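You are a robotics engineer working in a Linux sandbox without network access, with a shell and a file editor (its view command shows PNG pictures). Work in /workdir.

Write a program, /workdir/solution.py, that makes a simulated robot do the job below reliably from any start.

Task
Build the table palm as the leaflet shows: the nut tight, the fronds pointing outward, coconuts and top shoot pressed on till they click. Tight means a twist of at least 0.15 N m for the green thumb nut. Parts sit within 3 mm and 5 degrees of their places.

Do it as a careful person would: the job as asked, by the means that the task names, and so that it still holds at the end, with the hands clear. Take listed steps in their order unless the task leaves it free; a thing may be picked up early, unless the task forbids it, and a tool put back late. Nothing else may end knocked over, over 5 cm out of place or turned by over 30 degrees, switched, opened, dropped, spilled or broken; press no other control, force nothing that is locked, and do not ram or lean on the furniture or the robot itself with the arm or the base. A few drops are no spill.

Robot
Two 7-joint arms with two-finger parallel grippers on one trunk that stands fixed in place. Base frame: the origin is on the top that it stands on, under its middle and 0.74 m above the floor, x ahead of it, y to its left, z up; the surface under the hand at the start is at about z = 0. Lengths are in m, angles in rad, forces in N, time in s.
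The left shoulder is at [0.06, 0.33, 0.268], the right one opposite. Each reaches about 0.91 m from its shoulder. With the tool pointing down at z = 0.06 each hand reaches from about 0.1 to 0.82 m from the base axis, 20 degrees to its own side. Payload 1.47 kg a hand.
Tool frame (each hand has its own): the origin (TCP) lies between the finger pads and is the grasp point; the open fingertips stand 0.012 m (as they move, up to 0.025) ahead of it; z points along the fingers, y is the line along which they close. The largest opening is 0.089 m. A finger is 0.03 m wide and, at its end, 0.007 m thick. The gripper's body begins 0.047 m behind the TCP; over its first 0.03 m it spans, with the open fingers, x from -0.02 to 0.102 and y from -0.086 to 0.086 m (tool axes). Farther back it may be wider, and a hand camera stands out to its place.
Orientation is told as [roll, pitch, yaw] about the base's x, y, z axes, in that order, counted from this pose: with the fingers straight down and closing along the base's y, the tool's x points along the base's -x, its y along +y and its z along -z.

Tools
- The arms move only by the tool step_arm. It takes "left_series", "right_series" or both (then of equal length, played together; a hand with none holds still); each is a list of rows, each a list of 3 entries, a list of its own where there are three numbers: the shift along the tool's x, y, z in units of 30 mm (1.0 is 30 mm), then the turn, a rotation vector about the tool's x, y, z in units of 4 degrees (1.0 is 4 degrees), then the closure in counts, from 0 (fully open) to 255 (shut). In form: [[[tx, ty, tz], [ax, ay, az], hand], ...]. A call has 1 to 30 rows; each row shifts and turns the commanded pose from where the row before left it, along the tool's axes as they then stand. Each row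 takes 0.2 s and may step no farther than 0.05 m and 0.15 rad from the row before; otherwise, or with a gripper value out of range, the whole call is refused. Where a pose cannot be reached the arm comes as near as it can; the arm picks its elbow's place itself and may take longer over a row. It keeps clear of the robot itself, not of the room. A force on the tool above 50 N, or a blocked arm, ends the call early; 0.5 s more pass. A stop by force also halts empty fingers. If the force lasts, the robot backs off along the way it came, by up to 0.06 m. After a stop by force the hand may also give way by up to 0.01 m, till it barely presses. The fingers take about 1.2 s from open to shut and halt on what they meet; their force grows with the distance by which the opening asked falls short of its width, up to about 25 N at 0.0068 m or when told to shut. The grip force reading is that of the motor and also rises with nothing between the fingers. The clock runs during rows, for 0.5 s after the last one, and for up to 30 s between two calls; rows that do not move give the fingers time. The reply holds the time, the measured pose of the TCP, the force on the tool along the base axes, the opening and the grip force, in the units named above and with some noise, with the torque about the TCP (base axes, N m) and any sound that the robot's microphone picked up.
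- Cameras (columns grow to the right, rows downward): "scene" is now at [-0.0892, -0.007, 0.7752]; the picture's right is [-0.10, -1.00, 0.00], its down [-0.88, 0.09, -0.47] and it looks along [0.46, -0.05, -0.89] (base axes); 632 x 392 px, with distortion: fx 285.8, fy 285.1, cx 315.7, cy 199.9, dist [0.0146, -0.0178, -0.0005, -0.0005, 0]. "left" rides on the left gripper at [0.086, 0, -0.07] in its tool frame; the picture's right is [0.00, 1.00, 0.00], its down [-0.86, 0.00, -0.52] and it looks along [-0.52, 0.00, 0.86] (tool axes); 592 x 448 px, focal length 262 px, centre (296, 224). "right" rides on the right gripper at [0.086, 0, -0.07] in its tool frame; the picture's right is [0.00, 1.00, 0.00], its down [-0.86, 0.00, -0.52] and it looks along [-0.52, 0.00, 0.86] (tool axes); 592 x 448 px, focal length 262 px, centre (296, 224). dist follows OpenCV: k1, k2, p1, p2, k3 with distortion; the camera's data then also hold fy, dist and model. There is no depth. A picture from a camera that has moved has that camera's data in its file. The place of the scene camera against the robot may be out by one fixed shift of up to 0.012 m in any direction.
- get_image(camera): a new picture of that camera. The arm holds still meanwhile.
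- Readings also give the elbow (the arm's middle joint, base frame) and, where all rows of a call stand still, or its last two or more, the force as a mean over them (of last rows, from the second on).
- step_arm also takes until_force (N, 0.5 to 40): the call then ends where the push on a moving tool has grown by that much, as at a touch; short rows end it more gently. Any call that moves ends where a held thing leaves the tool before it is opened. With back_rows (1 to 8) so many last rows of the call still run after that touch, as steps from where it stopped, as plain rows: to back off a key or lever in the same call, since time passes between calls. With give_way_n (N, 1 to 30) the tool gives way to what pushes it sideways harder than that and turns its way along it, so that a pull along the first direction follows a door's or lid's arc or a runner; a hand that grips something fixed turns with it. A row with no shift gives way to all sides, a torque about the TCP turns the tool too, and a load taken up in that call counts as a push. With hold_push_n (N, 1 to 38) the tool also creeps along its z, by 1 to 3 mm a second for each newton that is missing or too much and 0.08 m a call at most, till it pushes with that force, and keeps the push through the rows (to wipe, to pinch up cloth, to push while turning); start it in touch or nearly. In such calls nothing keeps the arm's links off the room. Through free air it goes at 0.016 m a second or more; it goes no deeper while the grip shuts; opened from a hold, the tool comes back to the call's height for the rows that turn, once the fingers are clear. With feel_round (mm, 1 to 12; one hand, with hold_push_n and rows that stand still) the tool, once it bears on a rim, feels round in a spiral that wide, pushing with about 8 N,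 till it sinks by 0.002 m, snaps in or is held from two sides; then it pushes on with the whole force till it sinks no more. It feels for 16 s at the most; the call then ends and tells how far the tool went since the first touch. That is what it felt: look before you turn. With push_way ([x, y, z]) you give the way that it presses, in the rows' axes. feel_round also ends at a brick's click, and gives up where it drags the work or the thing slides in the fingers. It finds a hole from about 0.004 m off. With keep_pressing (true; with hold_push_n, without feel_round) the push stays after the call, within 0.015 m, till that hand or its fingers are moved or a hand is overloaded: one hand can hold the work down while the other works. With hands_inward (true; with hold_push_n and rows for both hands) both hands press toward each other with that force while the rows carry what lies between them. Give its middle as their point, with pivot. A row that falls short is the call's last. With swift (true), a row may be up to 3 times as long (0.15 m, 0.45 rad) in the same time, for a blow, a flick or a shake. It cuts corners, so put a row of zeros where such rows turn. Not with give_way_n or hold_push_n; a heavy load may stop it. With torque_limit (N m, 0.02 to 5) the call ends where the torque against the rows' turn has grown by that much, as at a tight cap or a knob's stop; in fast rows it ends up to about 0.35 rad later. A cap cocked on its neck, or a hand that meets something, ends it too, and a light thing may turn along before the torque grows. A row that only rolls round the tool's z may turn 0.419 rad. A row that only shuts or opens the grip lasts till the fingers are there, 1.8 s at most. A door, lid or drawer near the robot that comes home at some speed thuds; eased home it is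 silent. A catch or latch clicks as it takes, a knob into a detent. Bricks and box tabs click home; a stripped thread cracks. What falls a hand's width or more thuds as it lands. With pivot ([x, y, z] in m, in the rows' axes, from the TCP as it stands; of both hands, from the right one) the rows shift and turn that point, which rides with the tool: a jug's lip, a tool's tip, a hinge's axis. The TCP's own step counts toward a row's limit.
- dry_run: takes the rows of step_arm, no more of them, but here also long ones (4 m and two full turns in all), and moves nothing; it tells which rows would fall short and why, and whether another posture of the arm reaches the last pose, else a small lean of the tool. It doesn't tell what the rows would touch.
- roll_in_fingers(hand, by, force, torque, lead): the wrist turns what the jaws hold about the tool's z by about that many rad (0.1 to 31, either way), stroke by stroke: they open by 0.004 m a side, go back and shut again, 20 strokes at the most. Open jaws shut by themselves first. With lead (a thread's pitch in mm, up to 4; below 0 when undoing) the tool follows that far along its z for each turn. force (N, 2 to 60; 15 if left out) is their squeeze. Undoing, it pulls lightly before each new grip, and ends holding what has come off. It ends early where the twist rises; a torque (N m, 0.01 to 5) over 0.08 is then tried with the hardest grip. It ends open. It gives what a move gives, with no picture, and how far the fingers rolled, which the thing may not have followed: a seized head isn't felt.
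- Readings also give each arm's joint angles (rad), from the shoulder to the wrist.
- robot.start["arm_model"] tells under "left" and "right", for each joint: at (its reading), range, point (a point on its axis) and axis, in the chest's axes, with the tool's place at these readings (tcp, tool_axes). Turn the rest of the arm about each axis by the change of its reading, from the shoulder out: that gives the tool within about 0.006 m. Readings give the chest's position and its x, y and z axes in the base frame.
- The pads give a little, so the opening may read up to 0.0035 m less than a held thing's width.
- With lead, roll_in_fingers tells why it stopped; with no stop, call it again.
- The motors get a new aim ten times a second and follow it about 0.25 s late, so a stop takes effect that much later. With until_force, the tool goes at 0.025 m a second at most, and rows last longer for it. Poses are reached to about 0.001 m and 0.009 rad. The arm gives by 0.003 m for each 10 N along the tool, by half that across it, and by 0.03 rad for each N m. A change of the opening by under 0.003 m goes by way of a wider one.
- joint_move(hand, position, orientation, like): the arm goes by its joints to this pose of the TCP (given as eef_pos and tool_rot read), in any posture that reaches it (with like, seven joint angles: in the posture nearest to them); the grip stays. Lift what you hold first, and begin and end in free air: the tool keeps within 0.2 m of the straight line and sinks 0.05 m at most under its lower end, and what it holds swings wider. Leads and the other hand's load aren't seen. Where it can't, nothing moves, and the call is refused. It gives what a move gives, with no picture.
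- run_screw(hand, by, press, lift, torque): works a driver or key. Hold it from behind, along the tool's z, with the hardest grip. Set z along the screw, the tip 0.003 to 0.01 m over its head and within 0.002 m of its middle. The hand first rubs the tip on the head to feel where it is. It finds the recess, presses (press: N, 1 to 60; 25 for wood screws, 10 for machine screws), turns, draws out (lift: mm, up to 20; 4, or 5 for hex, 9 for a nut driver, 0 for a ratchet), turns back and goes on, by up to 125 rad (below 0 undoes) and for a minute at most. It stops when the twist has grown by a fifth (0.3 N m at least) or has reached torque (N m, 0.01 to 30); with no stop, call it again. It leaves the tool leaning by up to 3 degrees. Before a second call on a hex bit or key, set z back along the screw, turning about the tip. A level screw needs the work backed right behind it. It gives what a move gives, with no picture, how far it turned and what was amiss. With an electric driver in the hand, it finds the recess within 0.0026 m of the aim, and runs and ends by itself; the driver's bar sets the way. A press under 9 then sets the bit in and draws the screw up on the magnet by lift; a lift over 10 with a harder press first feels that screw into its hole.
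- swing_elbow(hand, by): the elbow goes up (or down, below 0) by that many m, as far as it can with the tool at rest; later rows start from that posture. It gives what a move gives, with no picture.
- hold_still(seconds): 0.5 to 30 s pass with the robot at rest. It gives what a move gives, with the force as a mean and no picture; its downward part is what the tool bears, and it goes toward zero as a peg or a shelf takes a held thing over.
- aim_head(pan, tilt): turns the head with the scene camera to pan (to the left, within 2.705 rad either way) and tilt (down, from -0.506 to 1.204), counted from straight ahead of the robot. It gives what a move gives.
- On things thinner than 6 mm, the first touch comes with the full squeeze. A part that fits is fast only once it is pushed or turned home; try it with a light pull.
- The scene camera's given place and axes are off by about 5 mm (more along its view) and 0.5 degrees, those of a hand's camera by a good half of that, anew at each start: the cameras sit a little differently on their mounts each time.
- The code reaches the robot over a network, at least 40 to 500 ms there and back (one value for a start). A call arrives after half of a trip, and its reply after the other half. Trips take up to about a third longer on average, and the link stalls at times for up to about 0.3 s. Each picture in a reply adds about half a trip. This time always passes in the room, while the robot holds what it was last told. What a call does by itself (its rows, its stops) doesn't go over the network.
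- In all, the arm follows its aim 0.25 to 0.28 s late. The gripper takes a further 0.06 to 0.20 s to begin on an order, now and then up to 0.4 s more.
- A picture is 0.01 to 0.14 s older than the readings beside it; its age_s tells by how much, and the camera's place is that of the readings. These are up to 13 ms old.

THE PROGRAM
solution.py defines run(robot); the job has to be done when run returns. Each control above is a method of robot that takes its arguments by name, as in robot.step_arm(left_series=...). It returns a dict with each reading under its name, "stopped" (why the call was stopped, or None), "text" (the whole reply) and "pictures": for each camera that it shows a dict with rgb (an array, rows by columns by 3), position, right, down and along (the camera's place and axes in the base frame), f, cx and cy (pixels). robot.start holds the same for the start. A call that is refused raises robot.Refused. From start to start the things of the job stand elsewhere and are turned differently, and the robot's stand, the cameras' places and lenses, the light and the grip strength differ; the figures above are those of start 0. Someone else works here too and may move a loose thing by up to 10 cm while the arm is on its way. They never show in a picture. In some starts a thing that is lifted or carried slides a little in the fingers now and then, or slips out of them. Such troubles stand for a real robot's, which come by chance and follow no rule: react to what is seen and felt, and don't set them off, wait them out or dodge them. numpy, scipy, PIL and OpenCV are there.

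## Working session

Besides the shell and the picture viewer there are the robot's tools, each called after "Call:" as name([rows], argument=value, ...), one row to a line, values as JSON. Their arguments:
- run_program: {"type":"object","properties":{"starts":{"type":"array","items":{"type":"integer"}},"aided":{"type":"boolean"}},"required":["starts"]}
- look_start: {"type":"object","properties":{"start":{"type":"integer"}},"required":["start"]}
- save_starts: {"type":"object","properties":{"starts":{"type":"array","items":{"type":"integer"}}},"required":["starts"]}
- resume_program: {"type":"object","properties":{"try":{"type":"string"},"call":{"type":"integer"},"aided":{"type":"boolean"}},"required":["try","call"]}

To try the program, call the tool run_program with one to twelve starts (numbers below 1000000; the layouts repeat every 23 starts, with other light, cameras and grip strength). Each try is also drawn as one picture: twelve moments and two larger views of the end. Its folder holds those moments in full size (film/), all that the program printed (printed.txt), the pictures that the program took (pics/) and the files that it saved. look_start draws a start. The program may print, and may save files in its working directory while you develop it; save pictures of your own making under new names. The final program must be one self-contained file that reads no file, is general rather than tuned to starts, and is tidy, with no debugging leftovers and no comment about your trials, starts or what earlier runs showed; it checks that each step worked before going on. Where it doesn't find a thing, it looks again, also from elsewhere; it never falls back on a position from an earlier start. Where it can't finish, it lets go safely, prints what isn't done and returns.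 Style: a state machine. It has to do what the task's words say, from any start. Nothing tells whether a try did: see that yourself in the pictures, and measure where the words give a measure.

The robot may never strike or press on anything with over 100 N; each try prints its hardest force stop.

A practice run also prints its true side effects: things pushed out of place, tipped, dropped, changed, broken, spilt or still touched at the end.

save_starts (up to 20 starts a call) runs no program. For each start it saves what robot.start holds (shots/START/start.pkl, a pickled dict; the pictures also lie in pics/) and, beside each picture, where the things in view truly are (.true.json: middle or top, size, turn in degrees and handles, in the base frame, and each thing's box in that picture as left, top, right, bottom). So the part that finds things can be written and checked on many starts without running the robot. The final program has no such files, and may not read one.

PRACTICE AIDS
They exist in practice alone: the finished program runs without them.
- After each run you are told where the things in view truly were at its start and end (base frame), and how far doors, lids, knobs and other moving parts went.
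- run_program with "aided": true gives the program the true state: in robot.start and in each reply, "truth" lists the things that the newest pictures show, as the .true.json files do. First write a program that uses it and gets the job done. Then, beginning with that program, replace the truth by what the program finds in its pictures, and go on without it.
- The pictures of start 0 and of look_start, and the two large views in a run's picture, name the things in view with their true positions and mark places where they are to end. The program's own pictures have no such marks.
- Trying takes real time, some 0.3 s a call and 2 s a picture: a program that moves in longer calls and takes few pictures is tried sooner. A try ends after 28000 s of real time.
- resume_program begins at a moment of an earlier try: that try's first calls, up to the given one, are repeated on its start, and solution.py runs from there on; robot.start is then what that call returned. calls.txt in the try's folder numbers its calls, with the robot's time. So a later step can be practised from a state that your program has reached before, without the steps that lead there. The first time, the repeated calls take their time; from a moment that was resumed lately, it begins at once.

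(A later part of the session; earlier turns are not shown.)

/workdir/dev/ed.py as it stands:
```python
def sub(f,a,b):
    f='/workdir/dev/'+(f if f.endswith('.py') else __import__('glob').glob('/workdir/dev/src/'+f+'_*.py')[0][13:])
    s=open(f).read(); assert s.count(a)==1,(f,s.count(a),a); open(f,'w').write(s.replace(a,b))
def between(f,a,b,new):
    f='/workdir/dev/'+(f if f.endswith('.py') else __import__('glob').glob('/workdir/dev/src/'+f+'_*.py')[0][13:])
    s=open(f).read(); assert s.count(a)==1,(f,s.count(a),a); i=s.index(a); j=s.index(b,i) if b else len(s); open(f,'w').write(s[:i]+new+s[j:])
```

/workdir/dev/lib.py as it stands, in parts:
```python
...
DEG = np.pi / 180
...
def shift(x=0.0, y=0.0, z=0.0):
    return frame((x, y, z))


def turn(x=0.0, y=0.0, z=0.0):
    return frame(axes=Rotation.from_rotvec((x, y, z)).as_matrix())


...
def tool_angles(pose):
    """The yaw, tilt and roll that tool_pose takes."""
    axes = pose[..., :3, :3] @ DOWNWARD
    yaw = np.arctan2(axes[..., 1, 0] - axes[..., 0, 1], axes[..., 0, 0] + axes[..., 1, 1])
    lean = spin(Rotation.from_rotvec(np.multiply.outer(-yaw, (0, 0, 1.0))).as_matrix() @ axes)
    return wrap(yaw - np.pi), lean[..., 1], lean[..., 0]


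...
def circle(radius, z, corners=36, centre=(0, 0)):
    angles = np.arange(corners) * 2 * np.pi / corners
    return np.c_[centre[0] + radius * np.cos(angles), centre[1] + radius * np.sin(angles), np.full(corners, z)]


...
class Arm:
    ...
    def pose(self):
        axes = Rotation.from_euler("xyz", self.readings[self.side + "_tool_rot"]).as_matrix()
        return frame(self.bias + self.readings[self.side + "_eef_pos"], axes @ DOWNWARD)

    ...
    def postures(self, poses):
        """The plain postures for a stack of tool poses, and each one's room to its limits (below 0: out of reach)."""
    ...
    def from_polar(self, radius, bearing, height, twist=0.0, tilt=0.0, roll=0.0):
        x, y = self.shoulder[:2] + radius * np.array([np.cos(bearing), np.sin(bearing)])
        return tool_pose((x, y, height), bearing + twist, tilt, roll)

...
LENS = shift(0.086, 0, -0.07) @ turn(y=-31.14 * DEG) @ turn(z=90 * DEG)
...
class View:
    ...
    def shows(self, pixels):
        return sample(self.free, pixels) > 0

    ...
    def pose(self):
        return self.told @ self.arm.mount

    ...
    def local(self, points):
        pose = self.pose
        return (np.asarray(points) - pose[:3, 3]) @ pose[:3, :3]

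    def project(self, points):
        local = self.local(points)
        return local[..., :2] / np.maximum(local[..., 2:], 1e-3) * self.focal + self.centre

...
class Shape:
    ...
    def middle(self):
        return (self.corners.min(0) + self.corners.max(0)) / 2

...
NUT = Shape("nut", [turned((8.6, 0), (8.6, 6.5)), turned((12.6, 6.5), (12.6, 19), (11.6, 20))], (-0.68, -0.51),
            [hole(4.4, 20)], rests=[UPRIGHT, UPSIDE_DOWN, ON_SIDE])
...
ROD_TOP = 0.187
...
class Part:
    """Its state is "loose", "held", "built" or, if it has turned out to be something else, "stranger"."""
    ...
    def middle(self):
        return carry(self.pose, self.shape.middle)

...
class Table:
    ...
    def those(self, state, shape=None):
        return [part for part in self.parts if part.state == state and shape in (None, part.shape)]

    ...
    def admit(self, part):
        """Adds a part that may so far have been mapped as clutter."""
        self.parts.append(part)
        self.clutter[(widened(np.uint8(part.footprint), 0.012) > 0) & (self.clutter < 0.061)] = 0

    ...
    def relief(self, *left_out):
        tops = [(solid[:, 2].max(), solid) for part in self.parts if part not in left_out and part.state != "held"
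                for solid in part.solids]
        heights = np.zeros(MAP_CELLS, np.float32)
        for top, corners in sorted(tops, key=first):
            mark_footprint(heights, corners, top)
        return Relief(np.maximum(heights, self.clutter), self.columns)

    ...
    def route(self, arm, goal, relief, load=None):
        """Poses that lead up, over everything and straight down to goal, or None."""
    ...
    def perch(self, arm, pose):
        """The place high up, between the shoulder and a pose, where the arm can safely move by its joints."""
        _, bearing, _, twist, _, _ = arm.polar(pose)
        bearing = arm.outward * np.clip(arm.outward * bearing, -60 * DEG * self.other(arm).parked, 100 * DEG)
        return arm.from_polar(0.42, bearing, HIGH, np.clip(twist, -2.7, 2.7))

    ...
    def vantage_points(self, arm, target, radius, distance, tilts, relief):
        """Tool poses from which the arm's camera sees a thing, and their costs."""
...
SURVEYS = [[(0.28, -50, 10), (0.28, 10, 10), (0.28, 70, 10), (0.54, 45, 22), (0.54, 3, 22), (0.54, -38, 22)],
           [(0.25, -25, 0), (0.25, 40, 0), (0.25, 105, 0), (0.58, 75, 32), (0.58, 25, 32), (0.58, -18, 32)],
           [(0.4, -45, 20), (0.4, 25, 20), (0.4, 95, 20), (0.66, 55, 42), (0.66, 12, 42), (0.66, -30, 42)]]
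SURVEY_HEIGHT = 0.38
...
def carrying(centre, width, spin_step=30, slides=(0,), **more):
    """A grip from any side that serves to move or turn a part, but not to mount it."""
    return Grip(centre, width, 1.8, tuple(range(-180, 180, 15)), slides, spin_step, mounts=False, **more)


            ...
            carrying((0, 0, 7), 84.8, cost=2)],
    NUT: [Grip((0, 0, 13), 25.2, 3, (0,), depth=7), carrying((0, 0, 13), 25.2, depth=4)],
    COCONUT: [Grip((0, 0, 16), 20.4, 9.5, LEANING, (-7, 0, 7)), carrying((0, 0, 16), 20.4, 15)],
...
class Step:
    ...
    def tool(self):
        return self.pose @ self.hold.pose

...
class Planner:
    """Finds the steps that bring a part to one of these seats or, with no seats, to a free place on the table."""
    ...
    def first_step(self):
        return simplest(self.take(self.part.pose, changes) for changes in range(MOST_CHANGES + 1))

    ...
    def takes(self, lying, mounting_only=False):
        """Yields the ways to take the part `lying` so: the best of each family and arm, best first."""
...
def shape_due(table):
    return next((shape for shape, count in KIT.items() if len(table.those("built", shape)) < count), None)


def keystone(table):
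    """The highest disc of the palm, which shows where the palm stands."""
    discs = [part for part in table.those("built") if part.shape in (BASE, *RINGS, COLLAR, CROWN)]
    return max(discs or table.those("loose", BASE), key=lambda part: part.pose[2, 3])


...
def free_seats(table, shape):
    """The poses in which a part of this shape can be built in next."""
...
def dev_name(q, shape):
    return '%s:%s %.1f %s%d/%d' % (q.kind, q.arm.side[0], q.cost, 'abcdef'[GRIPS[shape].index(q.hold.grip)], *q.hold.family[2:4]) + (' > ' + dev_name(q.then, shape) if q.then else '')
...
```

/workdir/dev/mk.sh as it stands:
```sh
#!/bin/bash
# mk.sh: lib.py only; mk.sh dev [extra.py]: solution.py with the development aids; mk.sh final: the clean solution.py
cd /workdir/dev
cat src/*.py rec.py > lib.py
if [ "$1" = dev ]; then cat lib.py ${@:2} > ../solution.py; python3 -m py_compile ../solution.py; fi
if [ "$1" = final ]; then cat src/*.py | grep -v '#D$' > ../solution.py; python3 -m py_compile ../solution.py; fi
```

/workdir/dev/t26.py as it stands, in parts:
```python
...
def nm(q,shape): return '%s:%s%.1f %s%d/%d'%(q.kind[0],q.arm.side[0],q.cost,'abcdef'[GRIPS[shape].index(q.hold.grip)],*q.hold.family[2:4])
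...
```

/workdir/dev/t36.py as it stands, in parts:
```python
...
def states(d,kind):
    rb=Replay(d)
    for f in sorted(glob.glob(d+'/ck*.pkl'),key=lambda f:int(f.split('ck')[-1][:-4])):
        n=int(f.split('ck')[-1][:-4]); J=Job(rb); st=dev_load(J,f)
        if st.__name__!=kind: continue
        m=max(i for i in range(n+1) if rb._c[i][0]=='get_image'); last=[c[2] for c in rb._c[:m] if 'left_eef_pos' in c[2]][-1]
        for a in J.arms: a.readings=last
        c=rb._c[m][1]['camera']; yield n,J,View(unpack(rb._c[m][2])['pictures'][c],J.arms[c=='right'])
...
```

```bash
cd /workdir/dev; export OMP_NUM_THREADS=1 OPENBLAS_NUM_THREADS=1; python3 - <<'E'
from ed import *
sub('j',"carrying((0, 0, 13), 25.2, depth=4)],","carrying((0, 0, 13), 25.2, 15, (-8, 0, 8), depth=4)],")
E
./mk.sh; cat > w4.py <<'E'
from t36 import *
from t26 import nm
d='/workdir/runs/027_start182'
for n,J,v in states(d,'choose'):
    if n>=170: break
T=J.table
while shape_due(T) is not NUT:
    s=shape_due(T); q=T.those('loose',s)[0]; q.pose=free_seats(T,s)[0]; q.state='built'
p=Part(NUT,shift(0.0847,0.4343,0),confirmed=True,score=.6); T.admit(p)
t=time.time(); pl=Planner(T,p,free_seats(T,NUT)); q=pl.first_step(); print(time.time()-t)
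print(dev_name(q,NUT),(np.array(tool_angles(q.tool))/DEG).round(),q.way_out, q.hold.opening)
for st in pl.takes(p.pose): print(nm(st,NUT),(np.array(tool_angles(st.tool))/DEG).round(),st.way_out.round(3), st.arm.postures(st.tool[None]))
arm=q.arm
arm.reaches=lambda path:True
arm.aim=T.perch(arm,q.tool); arm.readings=dict(arm.readings); arm.readings['left_joint angles']=arm.postures(arm.aim[None])[0][0]; arm.readings['left_finger_gap']=q.hold.opening
path=T.route(arm,shift(*q.way_out)@q.tool,T.relief()); print(None if path is None else np.array([x[:3,3] for x in path]).round(3))
for a in J.arms:
    poses,costs=T.vantage_points(a,p.middle,NUT.radius,0.11+0.6*NUT.radius,(-25,-5,20,42),T.relief()); print(a.side,np.isfinite(costs).sum(),np.sort(costs)[:5])
    top=keystone(T)
    poses,costs=T.vantage_points(a,np.r_[top.pose[:2,3],ROD_TOP],0.03,0.3,(10,25,45),T.relief()); print(' palm',a.side,np.isfinite(costs).sum(),np.sort(costs)[:5])
# second survey sees it?
a=J.arms[0]
for sv in SURVEYS:
  o=[]
  for radius,bearing,tilt in sv:
    c=0
    for offset in ((0, 0), (0, 0.06), (0.06, 0)):
        b=bearing*DEG; st=shift(*turn(z=b)[:2,:2]@offset)@a.from_polar(radius,b,SURVEY_HEIGHT,tilt=tilt*DEG)
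        w=copy.copy(v); w.__dict__.pop('free',None); w.arm=a; w.gap=0.0; w.tool=st; w.told=st@LENS
        c+=bool(w.local(p.middle)[2]>.05 and w.shows(w.project(circle(.015,.015,8,p.middle[:2]))).all())
    o.append(c)
  print(o)
E
timeout 500 python3 w4.py
```

```text
1.7383530139923096
take:l 5.0 b-30/0 > put down:l 1.6 b-30/0 > take:r 0.6 a0/0 > mount:r 0.0 a0/0 [ 90. -30.   0.] [0.   0.   0.04] 0.0392
t:l3.3 b-30/0 [ 90. -30.   0.] [0.   0.   0.04] (array([[-1.4538, -0.3021,  0.    ,  3.0244,  0.0723,  0.9413,  0.0589]]), array([0.1347]))
t:l3.4 b-45/8 [ 90. -45.   0.] [0.   0.   0.04] (array([[-1.4763, -0.0014,  0.    ,  2.8188,  0.0747,  1.1085,  0.0336]]), array([0.3402]))
[[0.144 0.719 0.376]
 [0.14  0.698 0.353]
 [0.135 0.677 0.329]
 [0.13  0.656 0.306]
 [0.126 0.635 0.282]
 [0.121 0.614 0.259]
 [0.117 0.592 0.235]
 [0.112 0.571 0.212]
 [0.108 0.55  0.188]
 [0.103 0.529 0.165]
 [0.098 0.508 0.141]
 [0.094 0.487 0.118]
 [0.089 0.466 0.094]
 [0.085 0.444 0.07 ]]
left 27 [2.923  2.9729 3.0216 3.0791 3.2028]
 palm left 105 [0.19   0.201  0.2054 0.2245 0.2263]
right 0 [inf inf inf inf inf]
 palm right 45 [0.0057 0.0084 0.0424 0.0536 0.06  ]
[0, 2, 0, 0, 0, 0]
[2, 3, 3, 0, 0, 0]
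[0, 0, 0, 0, 0, 0]
```

```bash
cd /workdir/dev; ./mk.sh dev; cp -r src src_028; df -h /workdir | tail -1; free -m
```

```text
/dev/vda        252G   16G   66G  19% /
               total        used        free      shared  buff/cache   available
Mem:            3984         409        3384          13         444        3574
Swap:              0           0           0
```

Call:
run_program(starts=[205,206,185,186,188,190,191,192,193,194,195,198])

```text
start 205: the program ran to its end; ended at 1462 s after 700 calls; force stops 0; side effects: none; picture: runs/028_start205/film.png
truly, at the start (base frame, m): large trunk ring middle [0.522, -0.066, 0.008], turned -57.0 degrees; large trunk ring middle [0.092, 0.013, 0.008], turned 73.0 degrees; medium trunk ring middle [0.326, 0.089, 0.008], turned -171.0 degrees; medium trunk ring middle [0.168, 0.294, 0.008], turned -80.0 degrees; small trunk ring middle [0.203, 0.003, 0.008], turned 15.0 degrees; small trunk ring middle [0.152, 0.096, 0.008], turned 21.0 degrees; coconut collar middle [0.366, -0.173, 0.015], turned 32.0 degrees; palm crown middle [0.111, -0.141, 0.013], turned -163.0 degrees; palm frond middle [0.138, 0.561, 0.016], turned 66.0 degrees; palm frond middle [0.217, 0.439, 0.016], turned -90.0 degrees; palm frond middle [0.309, 0.352, 0.016], turned 36.0 degrees; palm frond middle [0.31, 0.483, 0.029], turned 90.0 degrees; palm frond middle [0.36, 0.483, 0.029], turned 90.0 degrees; palm frond middle [0.433, 0.577, 0.016], turned -91.0 degrees; small coconut middle [0.09, 0.148, 0.014], turned 44.0 degrees; small coconut middle [0.212, -0.107, 0.014], turned 61.0 degrees
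truly, at the end (base frame, m): large trunk ring middle [0.27, 0.221, 0.032], turned -45.0 degrees; large trunk ring middle [0.27, 0.221, 0.048], turned -15.0 degrees; medium trunk ring middle [0.27, 0.22, 0.064], turned 179.0 degrees; medium trunk ring middle [0.27, 0.22, 0.08], turned -118.0 degrees; small trunk ring middle [0.27, 0.22, 0.111], turned 29.0 degrees; small trunk ring middle [0.271, 0.22, 0.096], turned 104.0 degrees; coconut collar middle [0.27, 0.22, 0.134], turned 45.0 degrees; palm crown middle [0.269, 0.22, 0.162], turned -136.0 degrees; palm frond middle [0.217, 0.439, 0.016], turned -90.0 degrees; palm frond middle [0.309, 0.352, 0.016], turned 36.0 degrees; palm frond middle [0.36, 0.483, 0.029], turned 90.0 degrees; palm frond middle [0.433, 0.577, 0.016], turned -91.0 degrees; green thumb nut middle [0.192, -0.022, 0.012], turned 95.0 degrees; top shoot middle [0.271, -0.078, 0.022], turned -47.0 degrees; white treat box back wall middle [0.275, -0.799, 0.002], turned to -0.0 degrees (shut 90.0, open 0.0); white treat box right back ear middle [0.16, -0.799, 0.002], turned to 0.0 degrees (shut 90.0, open 0.0)
truly, parts that move: white treat box back wall turns from 90 (shut) to 0 (open) degrees: -0 at the start, -0 to -0 on the way, -0 at the end; white treat box right back ear turns from 90 (shut) to 0 (open) degrees: 0 at the start, 0 to 0 on the way, 0 at the end; white treat box left front ear turns from 90 (shut) to 0 (open) degrees: -0 at the start, -0 to -0 on the way, -0 at the end; white treat box right lid wing turns from 90 (shut) to 0 (open) degrees: 0 at the start, 0 to 0 on the way, 0 at the end; white treat box lid turns from 90 (shut) to 0 (open) degrees: 0 at the start, 0 to 0 on the way, 0 at the end
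Not done: 1 nut not built in, 6 frond not built in, 1 top shoot not built in, nut not tight. Troubles: ['plan: no way to take the nut', 'plan: no way to take the nut', 'plan: no way to take the nut']

start 206: the program ran to its end; ended at 1852 s after 904 calls; force stops 0; side effects: none; picture: runs/028_start206/film.png
truly, at the start (base frame, m): large trunk ring middle [0.556, -0.344, 0.008], turned -82.0 degrees; large trunk ring middle [0.166, -0.259, 0.008], turned 65.0 degrees; medium trunk ring middle [0.113, 0.035, 0.008], turned 34.0 degrees; medium trunk ring middle [0.384, -0.346, 0.008], turned 167.0 degrees; small trunk ring middle [0.148, -0.038, 0.008], turned -136.0 degrees; small trunk ring middle [0.258, -0.246, 0.008], turned 109.0 degrees; coconut collar middle [0.279, -0.335, 0.015], turned -65.0 degrees; palm crown middle [0.168, -0.393, 0.013], turned -170.0 degrees; palm frond middle [0.061, 0.155, 0.016], turned -97.0 degrees; palm frond middle [0.24, 0.238, 0.029], turned 92.0 degrees; palm frond middle [0.29, 0.239, 0.029], turned 92.0 degrees; palm frond middle [0.442, 0.291, 0.022], turned 54.0 degrees; palm frond middle [0.389, 0.242, 0.029], turned 92.0 degrees; palm frond middle [0.337, 0.094, 0.016], turned -166.0 degrees; small coconut middle [0.274, -0.157, 0.014], turned -161.0 degrees; small coconut middle [0.387, -0.228, 0.014], turned 147.0 degrees
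truly, at the end (base frame, m): large trunk ring middle [0.319, -0.03, 0.032], turned -15.0 degrees; large trunk ring middle [0.319, -0.03, 0.048], turned 15.0 degrees; medium trunk ring middle [0.32, -0.03, 0.064], turned 30.0 degrees; medium trunk ring middle [0.32, -0.03, 0.08], turned -142.0 degrees; small trunk ring middle [0.32, -0.03, 0.096], turned -135.0 degrees; coconut collar middle [0.32, -0.031, 0.135], turned -31.0 degrees; palm crown middle [0.319, -0.03, 0.163], turned -91.0 degrees; palm frond middle [0.25, -0.069, 0.173], turned -151.0 degrees; palm frond middle [0.317, -0.11, 0.173], turned -91.0 degrees; palm frond middle [0.251, 0.01, 0.173], turned 149.0 degrees; palm frond middle [0.388, -0.071, 0.173], turned -31.0 degrees; palm frond middle [0.389, 0.009, 0.173], turned 29.0 degrees; palm frond middle [0.321, 0.049, 0.173], turned 89.0 degrees; green thumb nut middle [0.32, -0.03, 0.186], turned 17.0 degrees; top shoot middle [0.32, -0.03, 0.211], turned 75.0 degrees; cracker pack middle [0.245, -0.655, 0.015], turned -4.0 degrees
The palm is built.

start 185: the program ran to its end; ended at 1799 s after 898 calls; force stops 0; side effects: none; picture: runs/028_start185/film.png
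truly, at the start (base frame, m): large trunk ring middle [0.549, -0.245, 0.008], turned -159.0 degrees; large trunk ring middle [0.064, -0.143, 0.008], turned -33.0 degrees; medium trunk ring middle [0.417, 0.135, 0.008], turned -147.0 degrees; medium trunk ring middle [0.222, -0.138, 0.008], turned 147.0 degrees; small trunk ring middle [0.443, 0.047, 0.008], turned 30.0 degrees; small trunk ring middle [0.265, -0.244, 0.008], turned -41.0 degrees; coconut collar middle [0.43, -0.37, 0.015], turned -21.0 degrees; palm crown middle [0.265, -0.414, 0.013], turned -6.0 degrees; palm frond middle [0.362, 0.37, 0.016], turned -20.0 degrees; palm frond middle [0.134, 0.136, 0.016], turned -148.0 degrees; palm frond middle [0.181, -0.049, 0.016], turned 10.0 degrees; palm frond middle [0.393, 0.296, 0.016], turned 5.0 degrees; palm frond middle [0.306, 0.164, 0.024], turned 109.0 degrees; palm frond middle [0.572, 0.333, 0.016], turned -155.0 degrees; small coconut middle [0.626, -0.231, 0.014], turned 79.0 degrees; small coconut middle [0.374, -0.124, 0.014], turned 20.0 degrees
truly, at the end (base frame, m): large trunk ring middle [0.319, 0.02, 0.048], turned -47.0 degrees; large trunk ring middle [0.319, 0.02, 0.032], turned -75.0 degrees; medium trunk ring middle [0.319, 0.02, 0.064], turned -119.0 degrees; medium trunk ring middle [0.32, 0.019, 0.08], turned -150.0 degrees; coconut collar middle [0.319, 0.02, 0.135], turned 38.0 degrees; palm crown middle [0.32, 0.02, 0.163], turned 82.0 degrees; palm frond middle [0.394, 0.05, 0.173], turned 22.0 degrees; palm frond middle [0.257, 0.069, 0.173], turned 142.0 degrees; palm frond middle [0.246, -0.009, 0.173], turned -158.0 degrees; palm frond middle [0.382, -0.029, 0.173], turned -38.0 degrees; palm frond middle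 [0.308, -0.058, 0.173], turned -98.0 degrees; palm frond middle [0.331, 0.099, 0.173], turned 82.0 degrees; green thumb nut middle [0.32, 0.02, 0.186], turned 164.0 degrees; top shoot middle [0.32, 0.02, 0.211], turned 135.0 degrees; white treat box right front ear middle [0.209, -0.756, 0.002], turned to -0.0 degrees (shut 90.0, open 0.0); white treat box front wall middle [0.325, -0.758, 0.002], turned to -0.0 degrees (shut 90.0, open 0.0)
truly, parts that move: white treat box right front ear turns from 90 (shut) to 0 (open) degrees: -0 at the start, -0 to -0 on the way, -0 at the end; white treat box front wall turns from 90 (shut) to 0 (open) degrees: -0 at the start, -0 to -0 on the way, -0 at the end
The palm is built.

start 186: the program ran to its end; ended at 1659 s after 825 calls; force stops 0; side effects: none; picture: runs/028_start186/film.png
truly, at the start (base frame, m): large trunk ring middle [0.345, -0.147, 0.008], turned 111.0 degrees; large trunk ring middle [0.149, 0.196, 0.008], turned -60.0 degrees; medium trunk ring middle [0.172, -0.069, 0.008], turned -143.0 degrees; medium trunk ring middle [0.221, 0.241, 0.008], turned 72.0 degrees; small trunk ring middle [0.278, 0.199, 0.008], turned 98.0 degrees; small trunk ring middle [0.584, 0.328, 0.008], turned -155.0 degrees; coconut collar middle [0.322, 0.06, 0.015], turned -147.0 degrees; palm crown middle [0.03, 0.144, 0.013], turned -168.0 degrees; palm frond middle [0.429, 0.489, 0.016], turned -147.0 degrees; palm frond middle [0.505, 0.607, 0.016], turned 38.0 degrees; palm frond middle [0.645, 0.445, 0.029], turned 42.0 degrees; palm frond middle [0.678, 0.408, 0.029], turned 42.0 degrees; palm frond middle [0.803, 0.419, 0.016], turned 46.0 degrees; palm frond middle [0.896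, 0.324, 0.016], turned -54.0 degrees; small coconut middle [0.554, 0.17, 0.014], turned 27.0 degrees; small coconut middle [0.623, 0.298, 0.014], turned -48.0 degrees
truly, at the end (base frame, m): large trunk ring middle [0.488, 0.248, 0.032], turned -165.0 degrees; large trunk ring middle [0.488, 0.247, 0.048], turned 60.0 degrees; medium trunk ring middle [0.488, 0.248, 0.08], turned -44.0 degrees; medium trunk ring middle [0.487, 0.248, 0.064], turned 151.0 degrees; coconut collar middle [0.488, 0.247, 0.135], turned -145.0 degrees; palm crown middle [0.487, 0.248, 0.163], turned -122.0 degrees; palm frond middle [0.45, 0.318, 0.173], turned 118.0 degrees; palm frond middle [0.445, 0.181, 0.173], turned -122.0 degrees; palm frond middle [0.567, 0.245, 0.173], turned -2.0 degrees; palm frond middle [0.53, 0.315, 0.173], turned 58.0 degrees; palm frond middle [0.408, 0.251, 0.173], turned 178.0 degrees; palm frond middle [0.524, 0.178, 0.173], turned -62.0 degrees; green thumb nut middle [0.488, 0.248, 0.186], turned -74.0 degrees; top shoot middle [0.488, 0.248, 0.211], turned -135.0 degrees; box leaflet middle [0.062, -0.57, 0.133], turned -135.0 degrees
The palm is built.

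start 188: the program ran to its end; ended at 1559 s after 893 calls; force stops 0; side effects: none; picture: runs/028_start188/film.png
truly, at the start (base frame, m): large trunk ring middle [0.365, 0.214, 0.008], turned -48.0 degrees; large trunk ring middle [0.329, 0.098, 0.008], turned -134.0 degrees; medium trunk ring middle [0.2, 0.296, 0.008], turned 54.0 degrees; medium trunk ring middle [0.192, 0.211, 0.008], turned -46.0 degrees; small trunk ring middle [0.307, 0.319, 0.008], turned 37.0 degrees; small trunk ring middle [0.407, 0.136, 0.008], turned 40.0 degrees; coconut collar middle [0.239, 0.049, 0.015], turned 137.0 degrees; palm crown middle [0.066, 0.107, 0.013], turned -45.0 degrees; palm frond middle [0.416, 0.388, 0.016], turned 93.0 degrees; palm frond middle [0.411, 0.572, 0.016], turned 71.0 degrees; palm frond middle [0.641, 0.458, 0.024], turned -157.0 degrees; palm frond middle [0.676, 0.585, 0.016], turned -72.0 degrees; palm frond middle [0.746, 0.379, 0.029], turned 46.0 degrees; palm frond middle [0.799, 0.461, 0.016], turned 142.0 degrees; small coconut middle [0.467, -0.114, 0.014], turned -7.0 degrees; small coconut middle [0.551, 0.171, 0.014], turned -159.0 degrees
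truly, at the end (base frame, m): large trunk ring middle [0.488, 0.248, 0.032], turned -15.0 degrees; large trunk ring middle [0.488, 0.247, 0.048], turned -1.0 degrees; medium trunk ring middle [0.488, 0.246, 0.08], turned -111.0 degrees; medium trunk ring middle [0.488, 0.247, 0.064], turned -46.0 degrees; coconut collar middle [0.488, 0.247, 0.135], turned 163.0 degrees; palm crown middle [0.487, 0.247, 0.163], turned 29.0 degrees; palm frond middle [0.489, 0.327, 0.173], turned 89.0 degrees; palm frond middle [0.555, 0.206, 0.173], turned -31.0 degrees; palm frond middle [0.485, 0.168, 0.173], turned -91.0 degrees; palm frond middle [0.419, 0.289, 0.173], turned 149.0 degrees; palm frond middle [0.557, 0.286, 0.173], turned 29.0 degrees; palm frond middle [0.417, 0.209, 0.173], turned -151.0 degrees; small coconut middle [0.505, 0.228, 0.135], turned 137.0 degrees; green thumb nut middle [0.488, 0.247, 0.186], turned 56.0 degrees; top shoot middle [0.488, 0.247, 0.211], turned 45.0 degrees; box leaflet middle [0.062, -0.57, 0.133], turned -135.0 degrees
The palm is built.

start 190: the program ran to its end; ended at 1838 s after 1034 calls; force stops 0; side effects: none; picture: runs/028_start190/film.png
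truly, at the start (base frame, m): large trunk ring middle [0.507, -0.292, 0.008], turned 77.0 degrees; large trunk ring middle [0.319, -0.133, 0.008], turned 110.0 degrees; medium trunk ring middle [0.218, 0.061, 0.008], turned 92.0 degrees; medium trunk ring middle [0.076, -0.167, 0.008], turned 161.0 degrees; small trunk ring middle [0.431, 0.072, 0.008], turned -90.0 degrees; small trunk ring middle [0.239, -0.13, 0.008], turned 93.0 degrees; coconut collar middle [0.299, -0.293, 0.015], turned -133.0 degrees; palm crown middle [0.132, -0.045, 0.013], turned 14.0 degrees; palm frond middle [0.21, 0.333, 0.029], turned 90.0 degrees; palm frond middle [0.26, 0.333, 0.029], turned 90.0 degrees; palm frond middle [0.068, 0.122, 0.016], turned 130.0 degrees; palm frond middle [0.36, 0.333, 0.029], turned 90.0 degrees; palm frond middle [0.426, 0.226, 0.016], turned 3.0 degrees; palm frond middle [0.581, 0.371, 0.016], turned -168.0 degrees; small coconut middle [0.377, -0.241, 0.014], turned -80.0 degrees; small coconut middle [0.414, 0.162, 0.014], turned -60.0 degrees
truly, at the end (base frame, m): large trunk ring middle [0.32, 0.069, 0.048], turned 89.0 degrees; large trunk ring middle [0.32, 0.069, 0.032], turned 133.0 degrees; medium trunk ring middle [0.32, 0.07, 0.064], turned 74.0 degrees; medium trunk ring middle [0.32, 0.069, 0.08], turned 92.0 degrees; coconut collar middle [0.32, 0.07, 0.135], turned -98.0 degrees; palm crown middle [0.32, 0.07, 0.163], turned 44.0 degrees; palm frond middle [0.244, 0.092, 0.173], turned 164.0 degrees; palm frond middle [0.378, 0.125, 0.173], turned 44.0 degrees; palm frond middle [0.263, 0.016, 0.173], turned -136.0 degrees; palm frond middle [0.397, 0.048, 0.173], turned -16.0 degrees; palm frond middle [0.302, 0.148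, 0.173], turned 104.0 degrees; palm frond middle [0.339, -0.007, 0.173], turned -76.0 degrees; green thumb nut middle [0.32, 0.07, 0.186], turned 122.0 degrees; top shoot middle [0.32, 0.07, 0.211], turned -165.0 degrees; white treat box right front ear middle [0.209, -0.706, 0.002], turned to -0.0 degrees (shut 90.0, open 0.0); white treat box right side middle [0.209, -0.828, 0.002], turned to 0.0 degrees (shut 90.0, open 0.0)
truly, parts that move: white treat box right front ear turns from 90 (shut) to 0 (open) degrees: -0 at the start, -0 to -0 on the way, -0 at the end; white treat box right side turns from 90 (shut) to 0 (open) degrees: 0 at the start, 0 to 0 on the way, 0 at the end
The palm is built.

start 191: the program ran to its end; ended at 754 s after 499 calls; force stops 0; side effects: none; picture: runs/028_start191/film.png
truly, at the start (base frame, m): large trunk ring middle [0.197, -0.006, 0.008], turned 122.0 degrees; large trunk ring middle [0.388, -0.288, 0.008], turned -93.0 degrees; medium trunk ring middle [0.235, -0.183, 0.008], turned -84.0 degrees; medium trunk ring middle [0.151, -0.275, 0.008], turned -39.0 degrees; small trunk ring middle [0.12, -0.02, 0.008], turned 40.0 degrees; small trunk ring middle [0.447, -0.49, 0.008], turned 96.0 degrees; coconut collar middle [0.37, -0.396, 0.015], turned -79.0 degrees; palm crown middle [0.247, -0.4, 0.013], turned -24.0 degrees; palm frond middle [0.21, 0.183, 0.029], turned 90.0 degrees; palm frond middle [0.26, 0.183, 0.029], turned 90.0 degrees; palm frond middle [0.358, 0.296, 0.016], turned -91.0 degrees; palm frond middle [0.532, 0.241, 0.016], turned -10.0 degrees; palm frond middle [0.41, 0.183, 0.029], turned 90.0 degrees; palm frond middle [0.303, 0.046, 0.016], turned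 -142.0 degrees; small coconut middle [0.619, -0.387, 0.014], turned 49.0 degrees; small coconut middle [0.254, -0.239, 0.014], turned 36.0 degrees
truly, at the end (base frame, m): large trunk ring middle [0.319, -0.08, 0.032], turned 166.0 degrees; large trunk ring middle [0.32, -0.08, 0.048], turned -13.0 degrees; medium trunk ring middle [0.32, -0.081, 0.064], turned -162.0 degrees; medium trunk ring middle [0.32, -0.081, 0.08], turned -164.0 degrees; coconut collar middle [0.32, -0.081, 0.134], turned -1.0 degrees; palm crown middle [0.247, -0.4, 0.013], turned -24.0 degrees; palm frond middle [0.21, 0.183, 0.029], turned 90.0 degrees; palm frond middle [0.26, 0.183, 0.029], turned 90.0 degrees; palm frond middle [0.358, 0.296, 0.016], turned -91.0 degrees; palm frond middle [0.532, 0.241, 0.016], turned -10.0 degrees; palm frond middle [0.41, 0.183, 0.029], turned 90.0 degrees; palm frond middle [0.303, 0.046, 0.016], turned -142.0 degrees; small coconut middle [0.343, -0.068, 0.135], turned 108.0 degrees; small coconut middle [0.426, -0.375, 0.01], turned 5.0 degrees; small coconut middle [0.298, -0.067, 0.135], turned 85.0 degrees; green thumb nut middle [0.181, -0.109, 0.01], turned -16.0 degrees
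Not done: 1 coconut not built in, 1 crown not built in, 1 nut not built in, 6 frond not built in, 1 top shoot not built in, nut not tight. Troubles: ['locate: row 26 goes too far', 'locate: row 26 goes too far', 'locate: row 26 goes too far']

start 192: the program ran to its end; ended at 1660 s after 867 calls; force stops 0; side effects: none; picture: runs/028_start192/film.png
truly, at the start (base frame, m): large trunk ring middle [0.489, -0.391, 0.008], turned 138.0 degrees; large trunk ring middle [0.137, -0.073, 0.008], turned -104.0 degrees; medium trunk ring middle [0.293, -0.179, 0.008], turned 91.0 degrees; medium trunk ring middle [0.205, -0.279, 0.008], turned -140.0 degrees; small trunk ring middle [0.406, -0.471, 0.008], turned -67.0 degrees; small trunk ring middle [0.114, -0.161, 0.008], turned -39.0 degrees; coconut collar middle [0.309, -0.416, 0.015], turned -100.0 degrees; palm frond middle [0.164, 0.192, 0.029], turned 87.0 degrees; palm frond middle [0.016, 0.121, 0.016], turned 5.0 degrees; palm frond middle [0.271, 0.185, 0.024], turned -80.0 degrees; palm frond middle [-0.023, 0.193, 0.016], turned 9.0 degrees; palm frond middle [0.205, 0.03, 0.016], turned -169.0 degrees; palm frond middle [0.413, 0.18, 0.029], turned 87.0 degrees; small coconut middle [0.352, -0.264, 0.014], turned 170.0 degrees; small coconut middle [0.37, 0.068, 0.014], turned -60.0 degrees; small coconut middle [0.017, -0.171, 0.014], turned 124.0 degrees
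truly, at the end (base frame, m): large trunk ring middle [0.27, -0.08, 0.048], turned 165.0 degrees; large trunk ring middle [0.27, -0.08, 0.032], turned -92.0 degrees; medium trunk ring middle [0.269, -0.08, 0.064], turned 134.0 degrees; medium trunk ring middle [0.27, -0.08, 0.08], turned -141.0 degrees; coconut collar middle [0.27, -0.079, 0.135], turned -14.0 degrees; palm crown middle [0.27, -0.08, 0.163], turned 118.0 degrees; palm frond middle [0.19, -0.077, 0.173], turned 178.0 degrees; palm frond middle [0.307, -0.15, 0.173], turned -62.0 degrees; palm frond middle [0.227, -0.147, 0.173], turned -122.0 degrees; palm frond middle [0.349, -0.082, 0.173], turned -2.0 degrees; palm frond middle [0.232, -0.01, 0.173], turned 118.0 degrees; palm frond middle [0.311, -0.012, 0.173], turned 58.0 degrees; green thumb nut middle [0.27, -0.08, 0.186], turned -97.0 degrees; top shoot middle [0.27, -0.08, 0.211], turned 0.0 degrees; cracker pack middle [0.195, -0.705, 0.015], turned -4.0 degrees; marshmallow tub middle [0.315, -0.705, 0.018], turned -90.0 degrees
The palm is built.

start 193: the program ran to its end; ended at 2006 s after 1208 calls; force stops 0; side effects: none; picture: runs/028_start193/film.png
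truly, at the start (base frame, m): large trunk ring middle [0.441, -0.071, 0.008], turned -62.0 degrees; large trunk ring middle [0.357, -0.349, 0.008], turned 103.0 degrees; medium trunk ring middle [0.089, -0.149, 0.008], turned 141.0 degrees; medium trunk ring middle [0.329, -0.258, 0.008], turned 55.0 degrees; small trunk ring middle [0.24, -0.245, 0.008], turned 22.0 degrees; small trunk ring middle [0.175, -0.182, 0.008], turned -99.0 degrees; coconut collar middle [0.439, -0.43, 0.015], turned 2.0 degrees; palm crown middle [0.264, -0.355, 0.013], turned 93.0 degrees; palm frond middle [0.169, -0.031, 0.016], turned -93.0 degrees; palm frond middle [0.342, 0.244, 0.024], turned -117.0 degrees; palm frond middle [0.317, -0.151, 0.016], turned -17.0 degrees; palm frond middle [0.509, 0.287, 0.016], turned -7.0 degrees; palm frond middle [0.332, 0.102, 0.016], turned -156.0 degrees; palm frond middle [0.093, 0.05, 0.016], turned -107.0 degrees; small coconut middle [0.574, -0.307, 0.014], turned 175.0 degrees; small coconut middle [0.449, 0.087, 0.014], turned 98.0 degrees
truly, at the end (base frame, m): large trunk ring middle [0.32, -0.03, 0.032], turned -122.0 degrees; large trunk ring middle [0.32, -0.03, 0.048], turned 151.0 degrees; medium trunk ring middle [0.32, -0.03, 0.08], turned -16.0 degrees; medium trunk ring middle [0.32, -0.03, 0.064], turned 103.0 degrees; small trunk ring middle [0.32, -0.031, 0.096], turned -22.0 degrees; coconut collar middle [0.32, -0.031, 0.134], turned 93.0 degrees; palm crown middle [0.264, -0.355, 0.013], turned 93.0 degrees; palm frond middle [0.169, -0.031, 0.016], turned -93.0 degrees; palm frond middle [0.342, 0.244, 0.024], turned -117.0 degrees; palm frond middle [0.317, -0.151, 0.016], turned -17.0 degrees; palm frond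 middle [0.509, 0.287, 0.016], turned -7.0 degrees; palm frond middle [0.332, 0.102, 0.016], turned -156.0 degrees; palm frond middle [0.093, 0.05, 0.016], turned -107.0 degrees; small coconut middle [0.346, -0.029, 0.135], turned 36.0 degrees; small coconut middle [0.308, -0.054, 0.135], turned 98.0 degrees; small coconut middle [0.308, -0.007, 0.137], turned -20.0 degrees
  return _methods._mean(a, axis=axis, dtype=dtype,
  ret = ret.dtype.type(ret / rcount)
Not done: 1 coconut not built in, 1 crown not built in, 1 nut not built in, 6 frond not built in, 1 top shoot not built in, nut not tight. Troubles: ['press: no click', 'press: no click', 'press: no click']

start 194: the program ran to its end; ended at 1687 s after 885 calls; force stops 0; side effects: none; picture: runs/028_start194/film.png
truly, at the start (base frame, m): large trunk ring middle [0.374, 0.331, 0.008], turned -172.0 degrees; large trunk ring middle [0.284, 0.037, 0.008], turned -102.0 degrees; medium trunk ring middle [0.09, 0.114, 0.008], turned -130.0 degrees; medium trunk ring middle [0.362, 0.125, 0.008], turned 93.0 degrees; small trunk ring middle [0.459, 0.113, 0.008], turned 177.0 degrees; small trunk ring middle [0.273, 0.183, 0.008], turned -22.0 degrees; coconut collar middle [0.203, -0.059, 0.015], turned -169.0 degrees; palm crown middle [0.185, 0.08, 0.013], turned -137.0 degrees; palm frond middle [0.64, 0.624, 0.016], turned 108.0 degrees; palm frond middle [0.403, 0.478, 0.016], turned 29.0 degrees; palm frond middle [0.589, 0.303, 0.016], turned -32.0 degrees; palm frond middle [0.735, 0.525, 0.016], turned -5.0 degrees; palm frond middle [0.576, 0.174, 0.016], turned 38.0 degrees; palm frond middle [0.837, 0.387, 0.016], turned -69.0 degrees; small coconut middle [0.35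, 0.026, 0.009], turned -83.0 degrees; small coconut middle [0.281, 0.332, 0.014], turned 21.0 degrees
truly, at the end (base frame, m): large trunk ring middle [0.488, 0.248, 0.032], turned 120.0 degrees; large trunk ring middle [0.488, 0.248, 0.048], turned -57.0 degrees; medium trunk ring middle [0.488, 0.248, 0.08], turned -135.0 degrees; medium trunk ring middle [0.487, 0.248, 0.064], turned -161.0 degrees; coconut collar middle [0.488, 0.248, 0.135], turned -135.0 degrees; palm crown middle [0.488, 0.248, 0.163], turned -90.0 degrees; palm frond middle [0.489, 0.169, 0.173], turned -90.0 degrees; palm frond middle [0.557, 0.209, 0.173], turned -29.0 degrees; palm frond middle [0.557, 0.288, 0.173], turned 30.0 degrees; palm frond middle [0.42, 0.208, 0.173], turned -150.0 degrees; palm frond middle [0.419, 0.287, 0.173], turned 150.0 degrees; palm frond middle [0.488, 0.327, 0.173], turned 90.0 degrees; green thumb nut middle [0.488, 0.248, 0.186], turned -9.0 degrees; top shoot middle [0.488, 0.248, 0.211], turned -74.0 degrees; box leaflet middle [0.062, -0.57, 0.133], turned -135.0 degrees
The palm is built.

start 195: the program ran to its end; ended at 1570 s after 805 calls; force stops 0; side effects: none; picture: runs/028_start195/film.png
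truly, at the start (base frame, m): large trunk ring middle [0.363, 0.298, 0.008], turned -180.0 degrees; large trunk ring middle [0.091, 0.096, 0.008], turned 48.0 degrees; medium trunk ring middle [0.342, -0.029, 0.008], turned 94.0 degrees; medium trunk ring middle [0.526, -0.193, 0.008], turned -21.0 degrees; small trunk ring middle [0.034, -0.098, 0.008], turned 136.0 degrees; small trunk ring middle [0.096, -0.148, 0.008], turned 144.0 degrees; coconut collar middle [0.366, -0.225, 0.015], turned 42.0 degrees; palm crown middle [0.236, -0.174, 0.013], turned -88.0 degrees; palm frond middle [0.265, 0.459, 0.024], turned -92.0 degrees; palm frond middle [0.251, 0.024, 0.016], turned -142.0 degrees; palm frond middle [0.177, 0.223, 0.016], turned 120.0 degrees; palm frond middle [0.341, 0.501, 0.016], turned 79.0 degrees; palm frond middle [0.406, 0.52, 0.016], turned 91.0 degrees; small coconut middle [0.402, -0.103, 0.014], turned -52.0 degrees; small coconut middle [0.313, -0.129, 0.014], turned 25.0 degrees; small coconut middle [0.238, -0.088, 0.014], turned 11.0 degrees
truly, at the end (base frame, m): large trunk ring middle [0.32, 0.171, 0.048], turned 14.0 degrees; coconut collar middle [0.32, 0.171, 0.135], turned 75.0 degrees; palm crown middle [0.32, 0.171, 0.163], turned -48.0 degrees; palm frond middle [0.267, 0.23, 0.173], turned 132.0 degrees; palm frond middle [0.344, 0.246, 0.173], turned 72.0 degrees; palm frond middle [0.296, 0.095, 0.173], turned -108.0 degrees; palm frond middle [0.242, 0.154, 0.173], turned -168.0 degrees; palm frond middle [0.373, 0.112, 0.173], turned -48.0 degrees; palm frond middle [0.398, 0.187, 0.173], turned 12.0 degrees; green thumb nut middle [0.32, 0.17, 0.186], turned -116.0 degrees; top shoot middle [0.32, 0.17,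 0.211], turned -150.0 degrees; white treat box right side middle [0.209, -0.728, 0.002], turned to 0.0 degrees (shut 90.0, open 0.0); white treat box right back ear middle [0.21, -0.849, 0.002], turned to 0.0 degrees (shut 90.0, open 0.0); white treat box middle [0.325, -0.728, 0.002], turned -180.0 degrees; white treat box back wall middle [0.325, -0.849, 0.002], turned to -0.0 degrees (shut 90.0, open 0.0); white treat box right front ear middle [0.209, -0.606, 0.002], turned to -0.0 degrees (shut 90.0, open 0.0)
truly, parts that move: white treat box right side turns from 90 (shut) to 0 (open) degrees: 0 at the start, 0 to 0 on the way, 0 at the end; white treat box right back ear turns from 90 (shut) to 0 (open) degrees: 0 at the start, 0 to 0 on the way, 0 at the end; white treat box back wall turns from 90 (shut) to 0 (open) degrees: -0 at the start, -0 to -0 on the way, -0 at the end; white treat box right front ear turns from 90 (shut) to 0 (open) degrees: -0 at the start, -0 to -0 on the way, -0 at the end
The palm is built.

start 198: the program ran to its end; ended at 1936 s after 1021 calls; force stops 0; side effects: none; picture: runs/028_start198/film.png
truly, at the start (base frame, m): large trunk ring middle [0.208, -0.05, 0.008], turned -46.0 degrees; large trunk ring middle [0.208, 0.066, 0.008], turned 170.0 degrees; medium trunk ring middle [0.213, 0.301, 0.008], turned 119.0 degrees; medium trunk ring middle [0.288, -0.077, 0.008], turned -126.0 degrees; small trunk ring middle [0.281, -0.157, 0.008], turned -150.0 degrees; small trunk ring middle [0.306, 0.023, 0.008], turned -146.0 degrees; coconut collar middle [0.398, -0.205, 0.015], turned 55.0 degrees; palm crown middle [0.093, -0.2, 0.013], turned -74.0 degrees; palm frond middle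 [0.114, 0.072, 0.016], turned -57.0 degrees; palm frond middle [0.363, 0.523, 0.016], turned -62.0 degrees; palm frond middle [0.447, 0.298, 0.016], turned -84.0 degrees; palm frond middle [0.337, 0.379, 0.014], turned -63.0 degrees; palm frond middle [0.456, 0.43, 0.029], turned 88.0 degrees; small coconut middle [0.521, -0.133, 0.014], turned -151.0 degrees; small coconut middle [0.37, 0.056, 0.014], turned 89.0 degrees; small coconut middle [0.381, -0.038, 0.014], turned -108.0 degrees
truly, at the end (base frame, m): large trunk ring middle [0.321, 0.17, 0.048], turned 0.0 degrees; large trunk ring middle [0.32, 0.171, 0.032], turned 163.0 degrees; medium trunk ring middle [0.321, 0.17, 0.064], turned 120.0 degrees; medium trunk ring middle [0.321, 0.17, 0.08], turned -89.0 degrees; coconut collar middle [0.321, 0.17, 0.135], turned 78.0 degrees; palm crown middle [0.32, 0.171, 0.163], turned -137.0 degrees; palm frond middle [0.396, 0.148, 0.173], turned -17.0 degrees; palm frond middle [0.244, 0.193, 0.173], turned 163.0 degrees; palm frond middle [0.262, 0.116, 0.173], turned -137.0 degrees; palm frond middle [0.339, 0.093, 0.173], turned -77.0 degrees; palm frond middle [0.329, 0.378, 0.014], turned -65.0 degrees; palm frond middle [0.378, 0.225, 0.173], turned 43.0 degrees; green thumb nut middle [0.32, 0.17, 0.186], turned 19.0 degrees; top shoot middle [0.576, -0.213, 0.022], turned -106.0 degrees; white treat box right side middle [0.209, -0.728, 0.002], turned to 0.0 degrees (shut 90.0, open 0.0); white treat box right back ear middle [0.21, -0.849, 0.002], turned to 0.0 degrees (shut 90.0, open 0.0)
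truly, parts that move: white treat box right side turns from 90 (shut) to 0 (open) degrees: 0 at the start, 0 to 0 on the way, 0 at the end; white treat box right back ear turns from 90 (shut) to 0 (open) degrees: 0 at the start, 0 to 0 on the way, 0 at the end
Not done: 1 frond not built in, 1 top shoot not built in. Troubles: ['take: the grip failed', 'take: the grip failed', 'take: the grip failed']
```

```bash
cd /workdir/dev; for r in 205 206 185 186 188 190 191 192 193 194 195 198; do echo "$r: $(grep -a TROUBLE ../runs/028_start$r/log.txt | cut -c12-70 | uniq -c | tr '\n' ';' | tr -s ' ')"; done; grep -an "== take nut" ../runs/028_start205/log.txt
```

```text
205:  1 Setback('no way there'); 1 Setback('the part has swung in the fingers'); 1 Setback('the part has left the fingers'); 10 Setback('no way to take the nut');
206:  1 Setback('stopped on the way'); 2 Setback('the grip failed');
185: 
186: 
188: 
190:  1 Setback('the part did not come up'); 2 Setback('the grip failed'); 1 Setback('stopped on the way');
191:  1 Setback('the part did not come up'); 12 Refused('row 26 goes too far');
192:  1 Setback('no way there');
193:  1 Setback('the small ring is not as it was seen'); 1 Setback('stopped on the way'); 1 Setback('the part did not come up'); 1 Setback('the part did not go in'); 5 Setback('no click'); 1 Setback('the grip failed'); 3 Setback('no click');
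194:  1 Setback('the medium ring is not as it was seen'); 1 Setback('no way to take the coconut');
195: 
198:  1 Setback('the grip failed'); 1 Setback('stopped on the way'); 5 Setback('the grip failed'); 2 Setback('the frond is not as it was seen'); 1 Setback('no way there'); 4 Setback('the grip failed'); 1 Setback('the frond is not as it was seen'); 3 Setback('the grip failed');
683:== take nut  call 606 cpu 92 22:36:32 116MB
```

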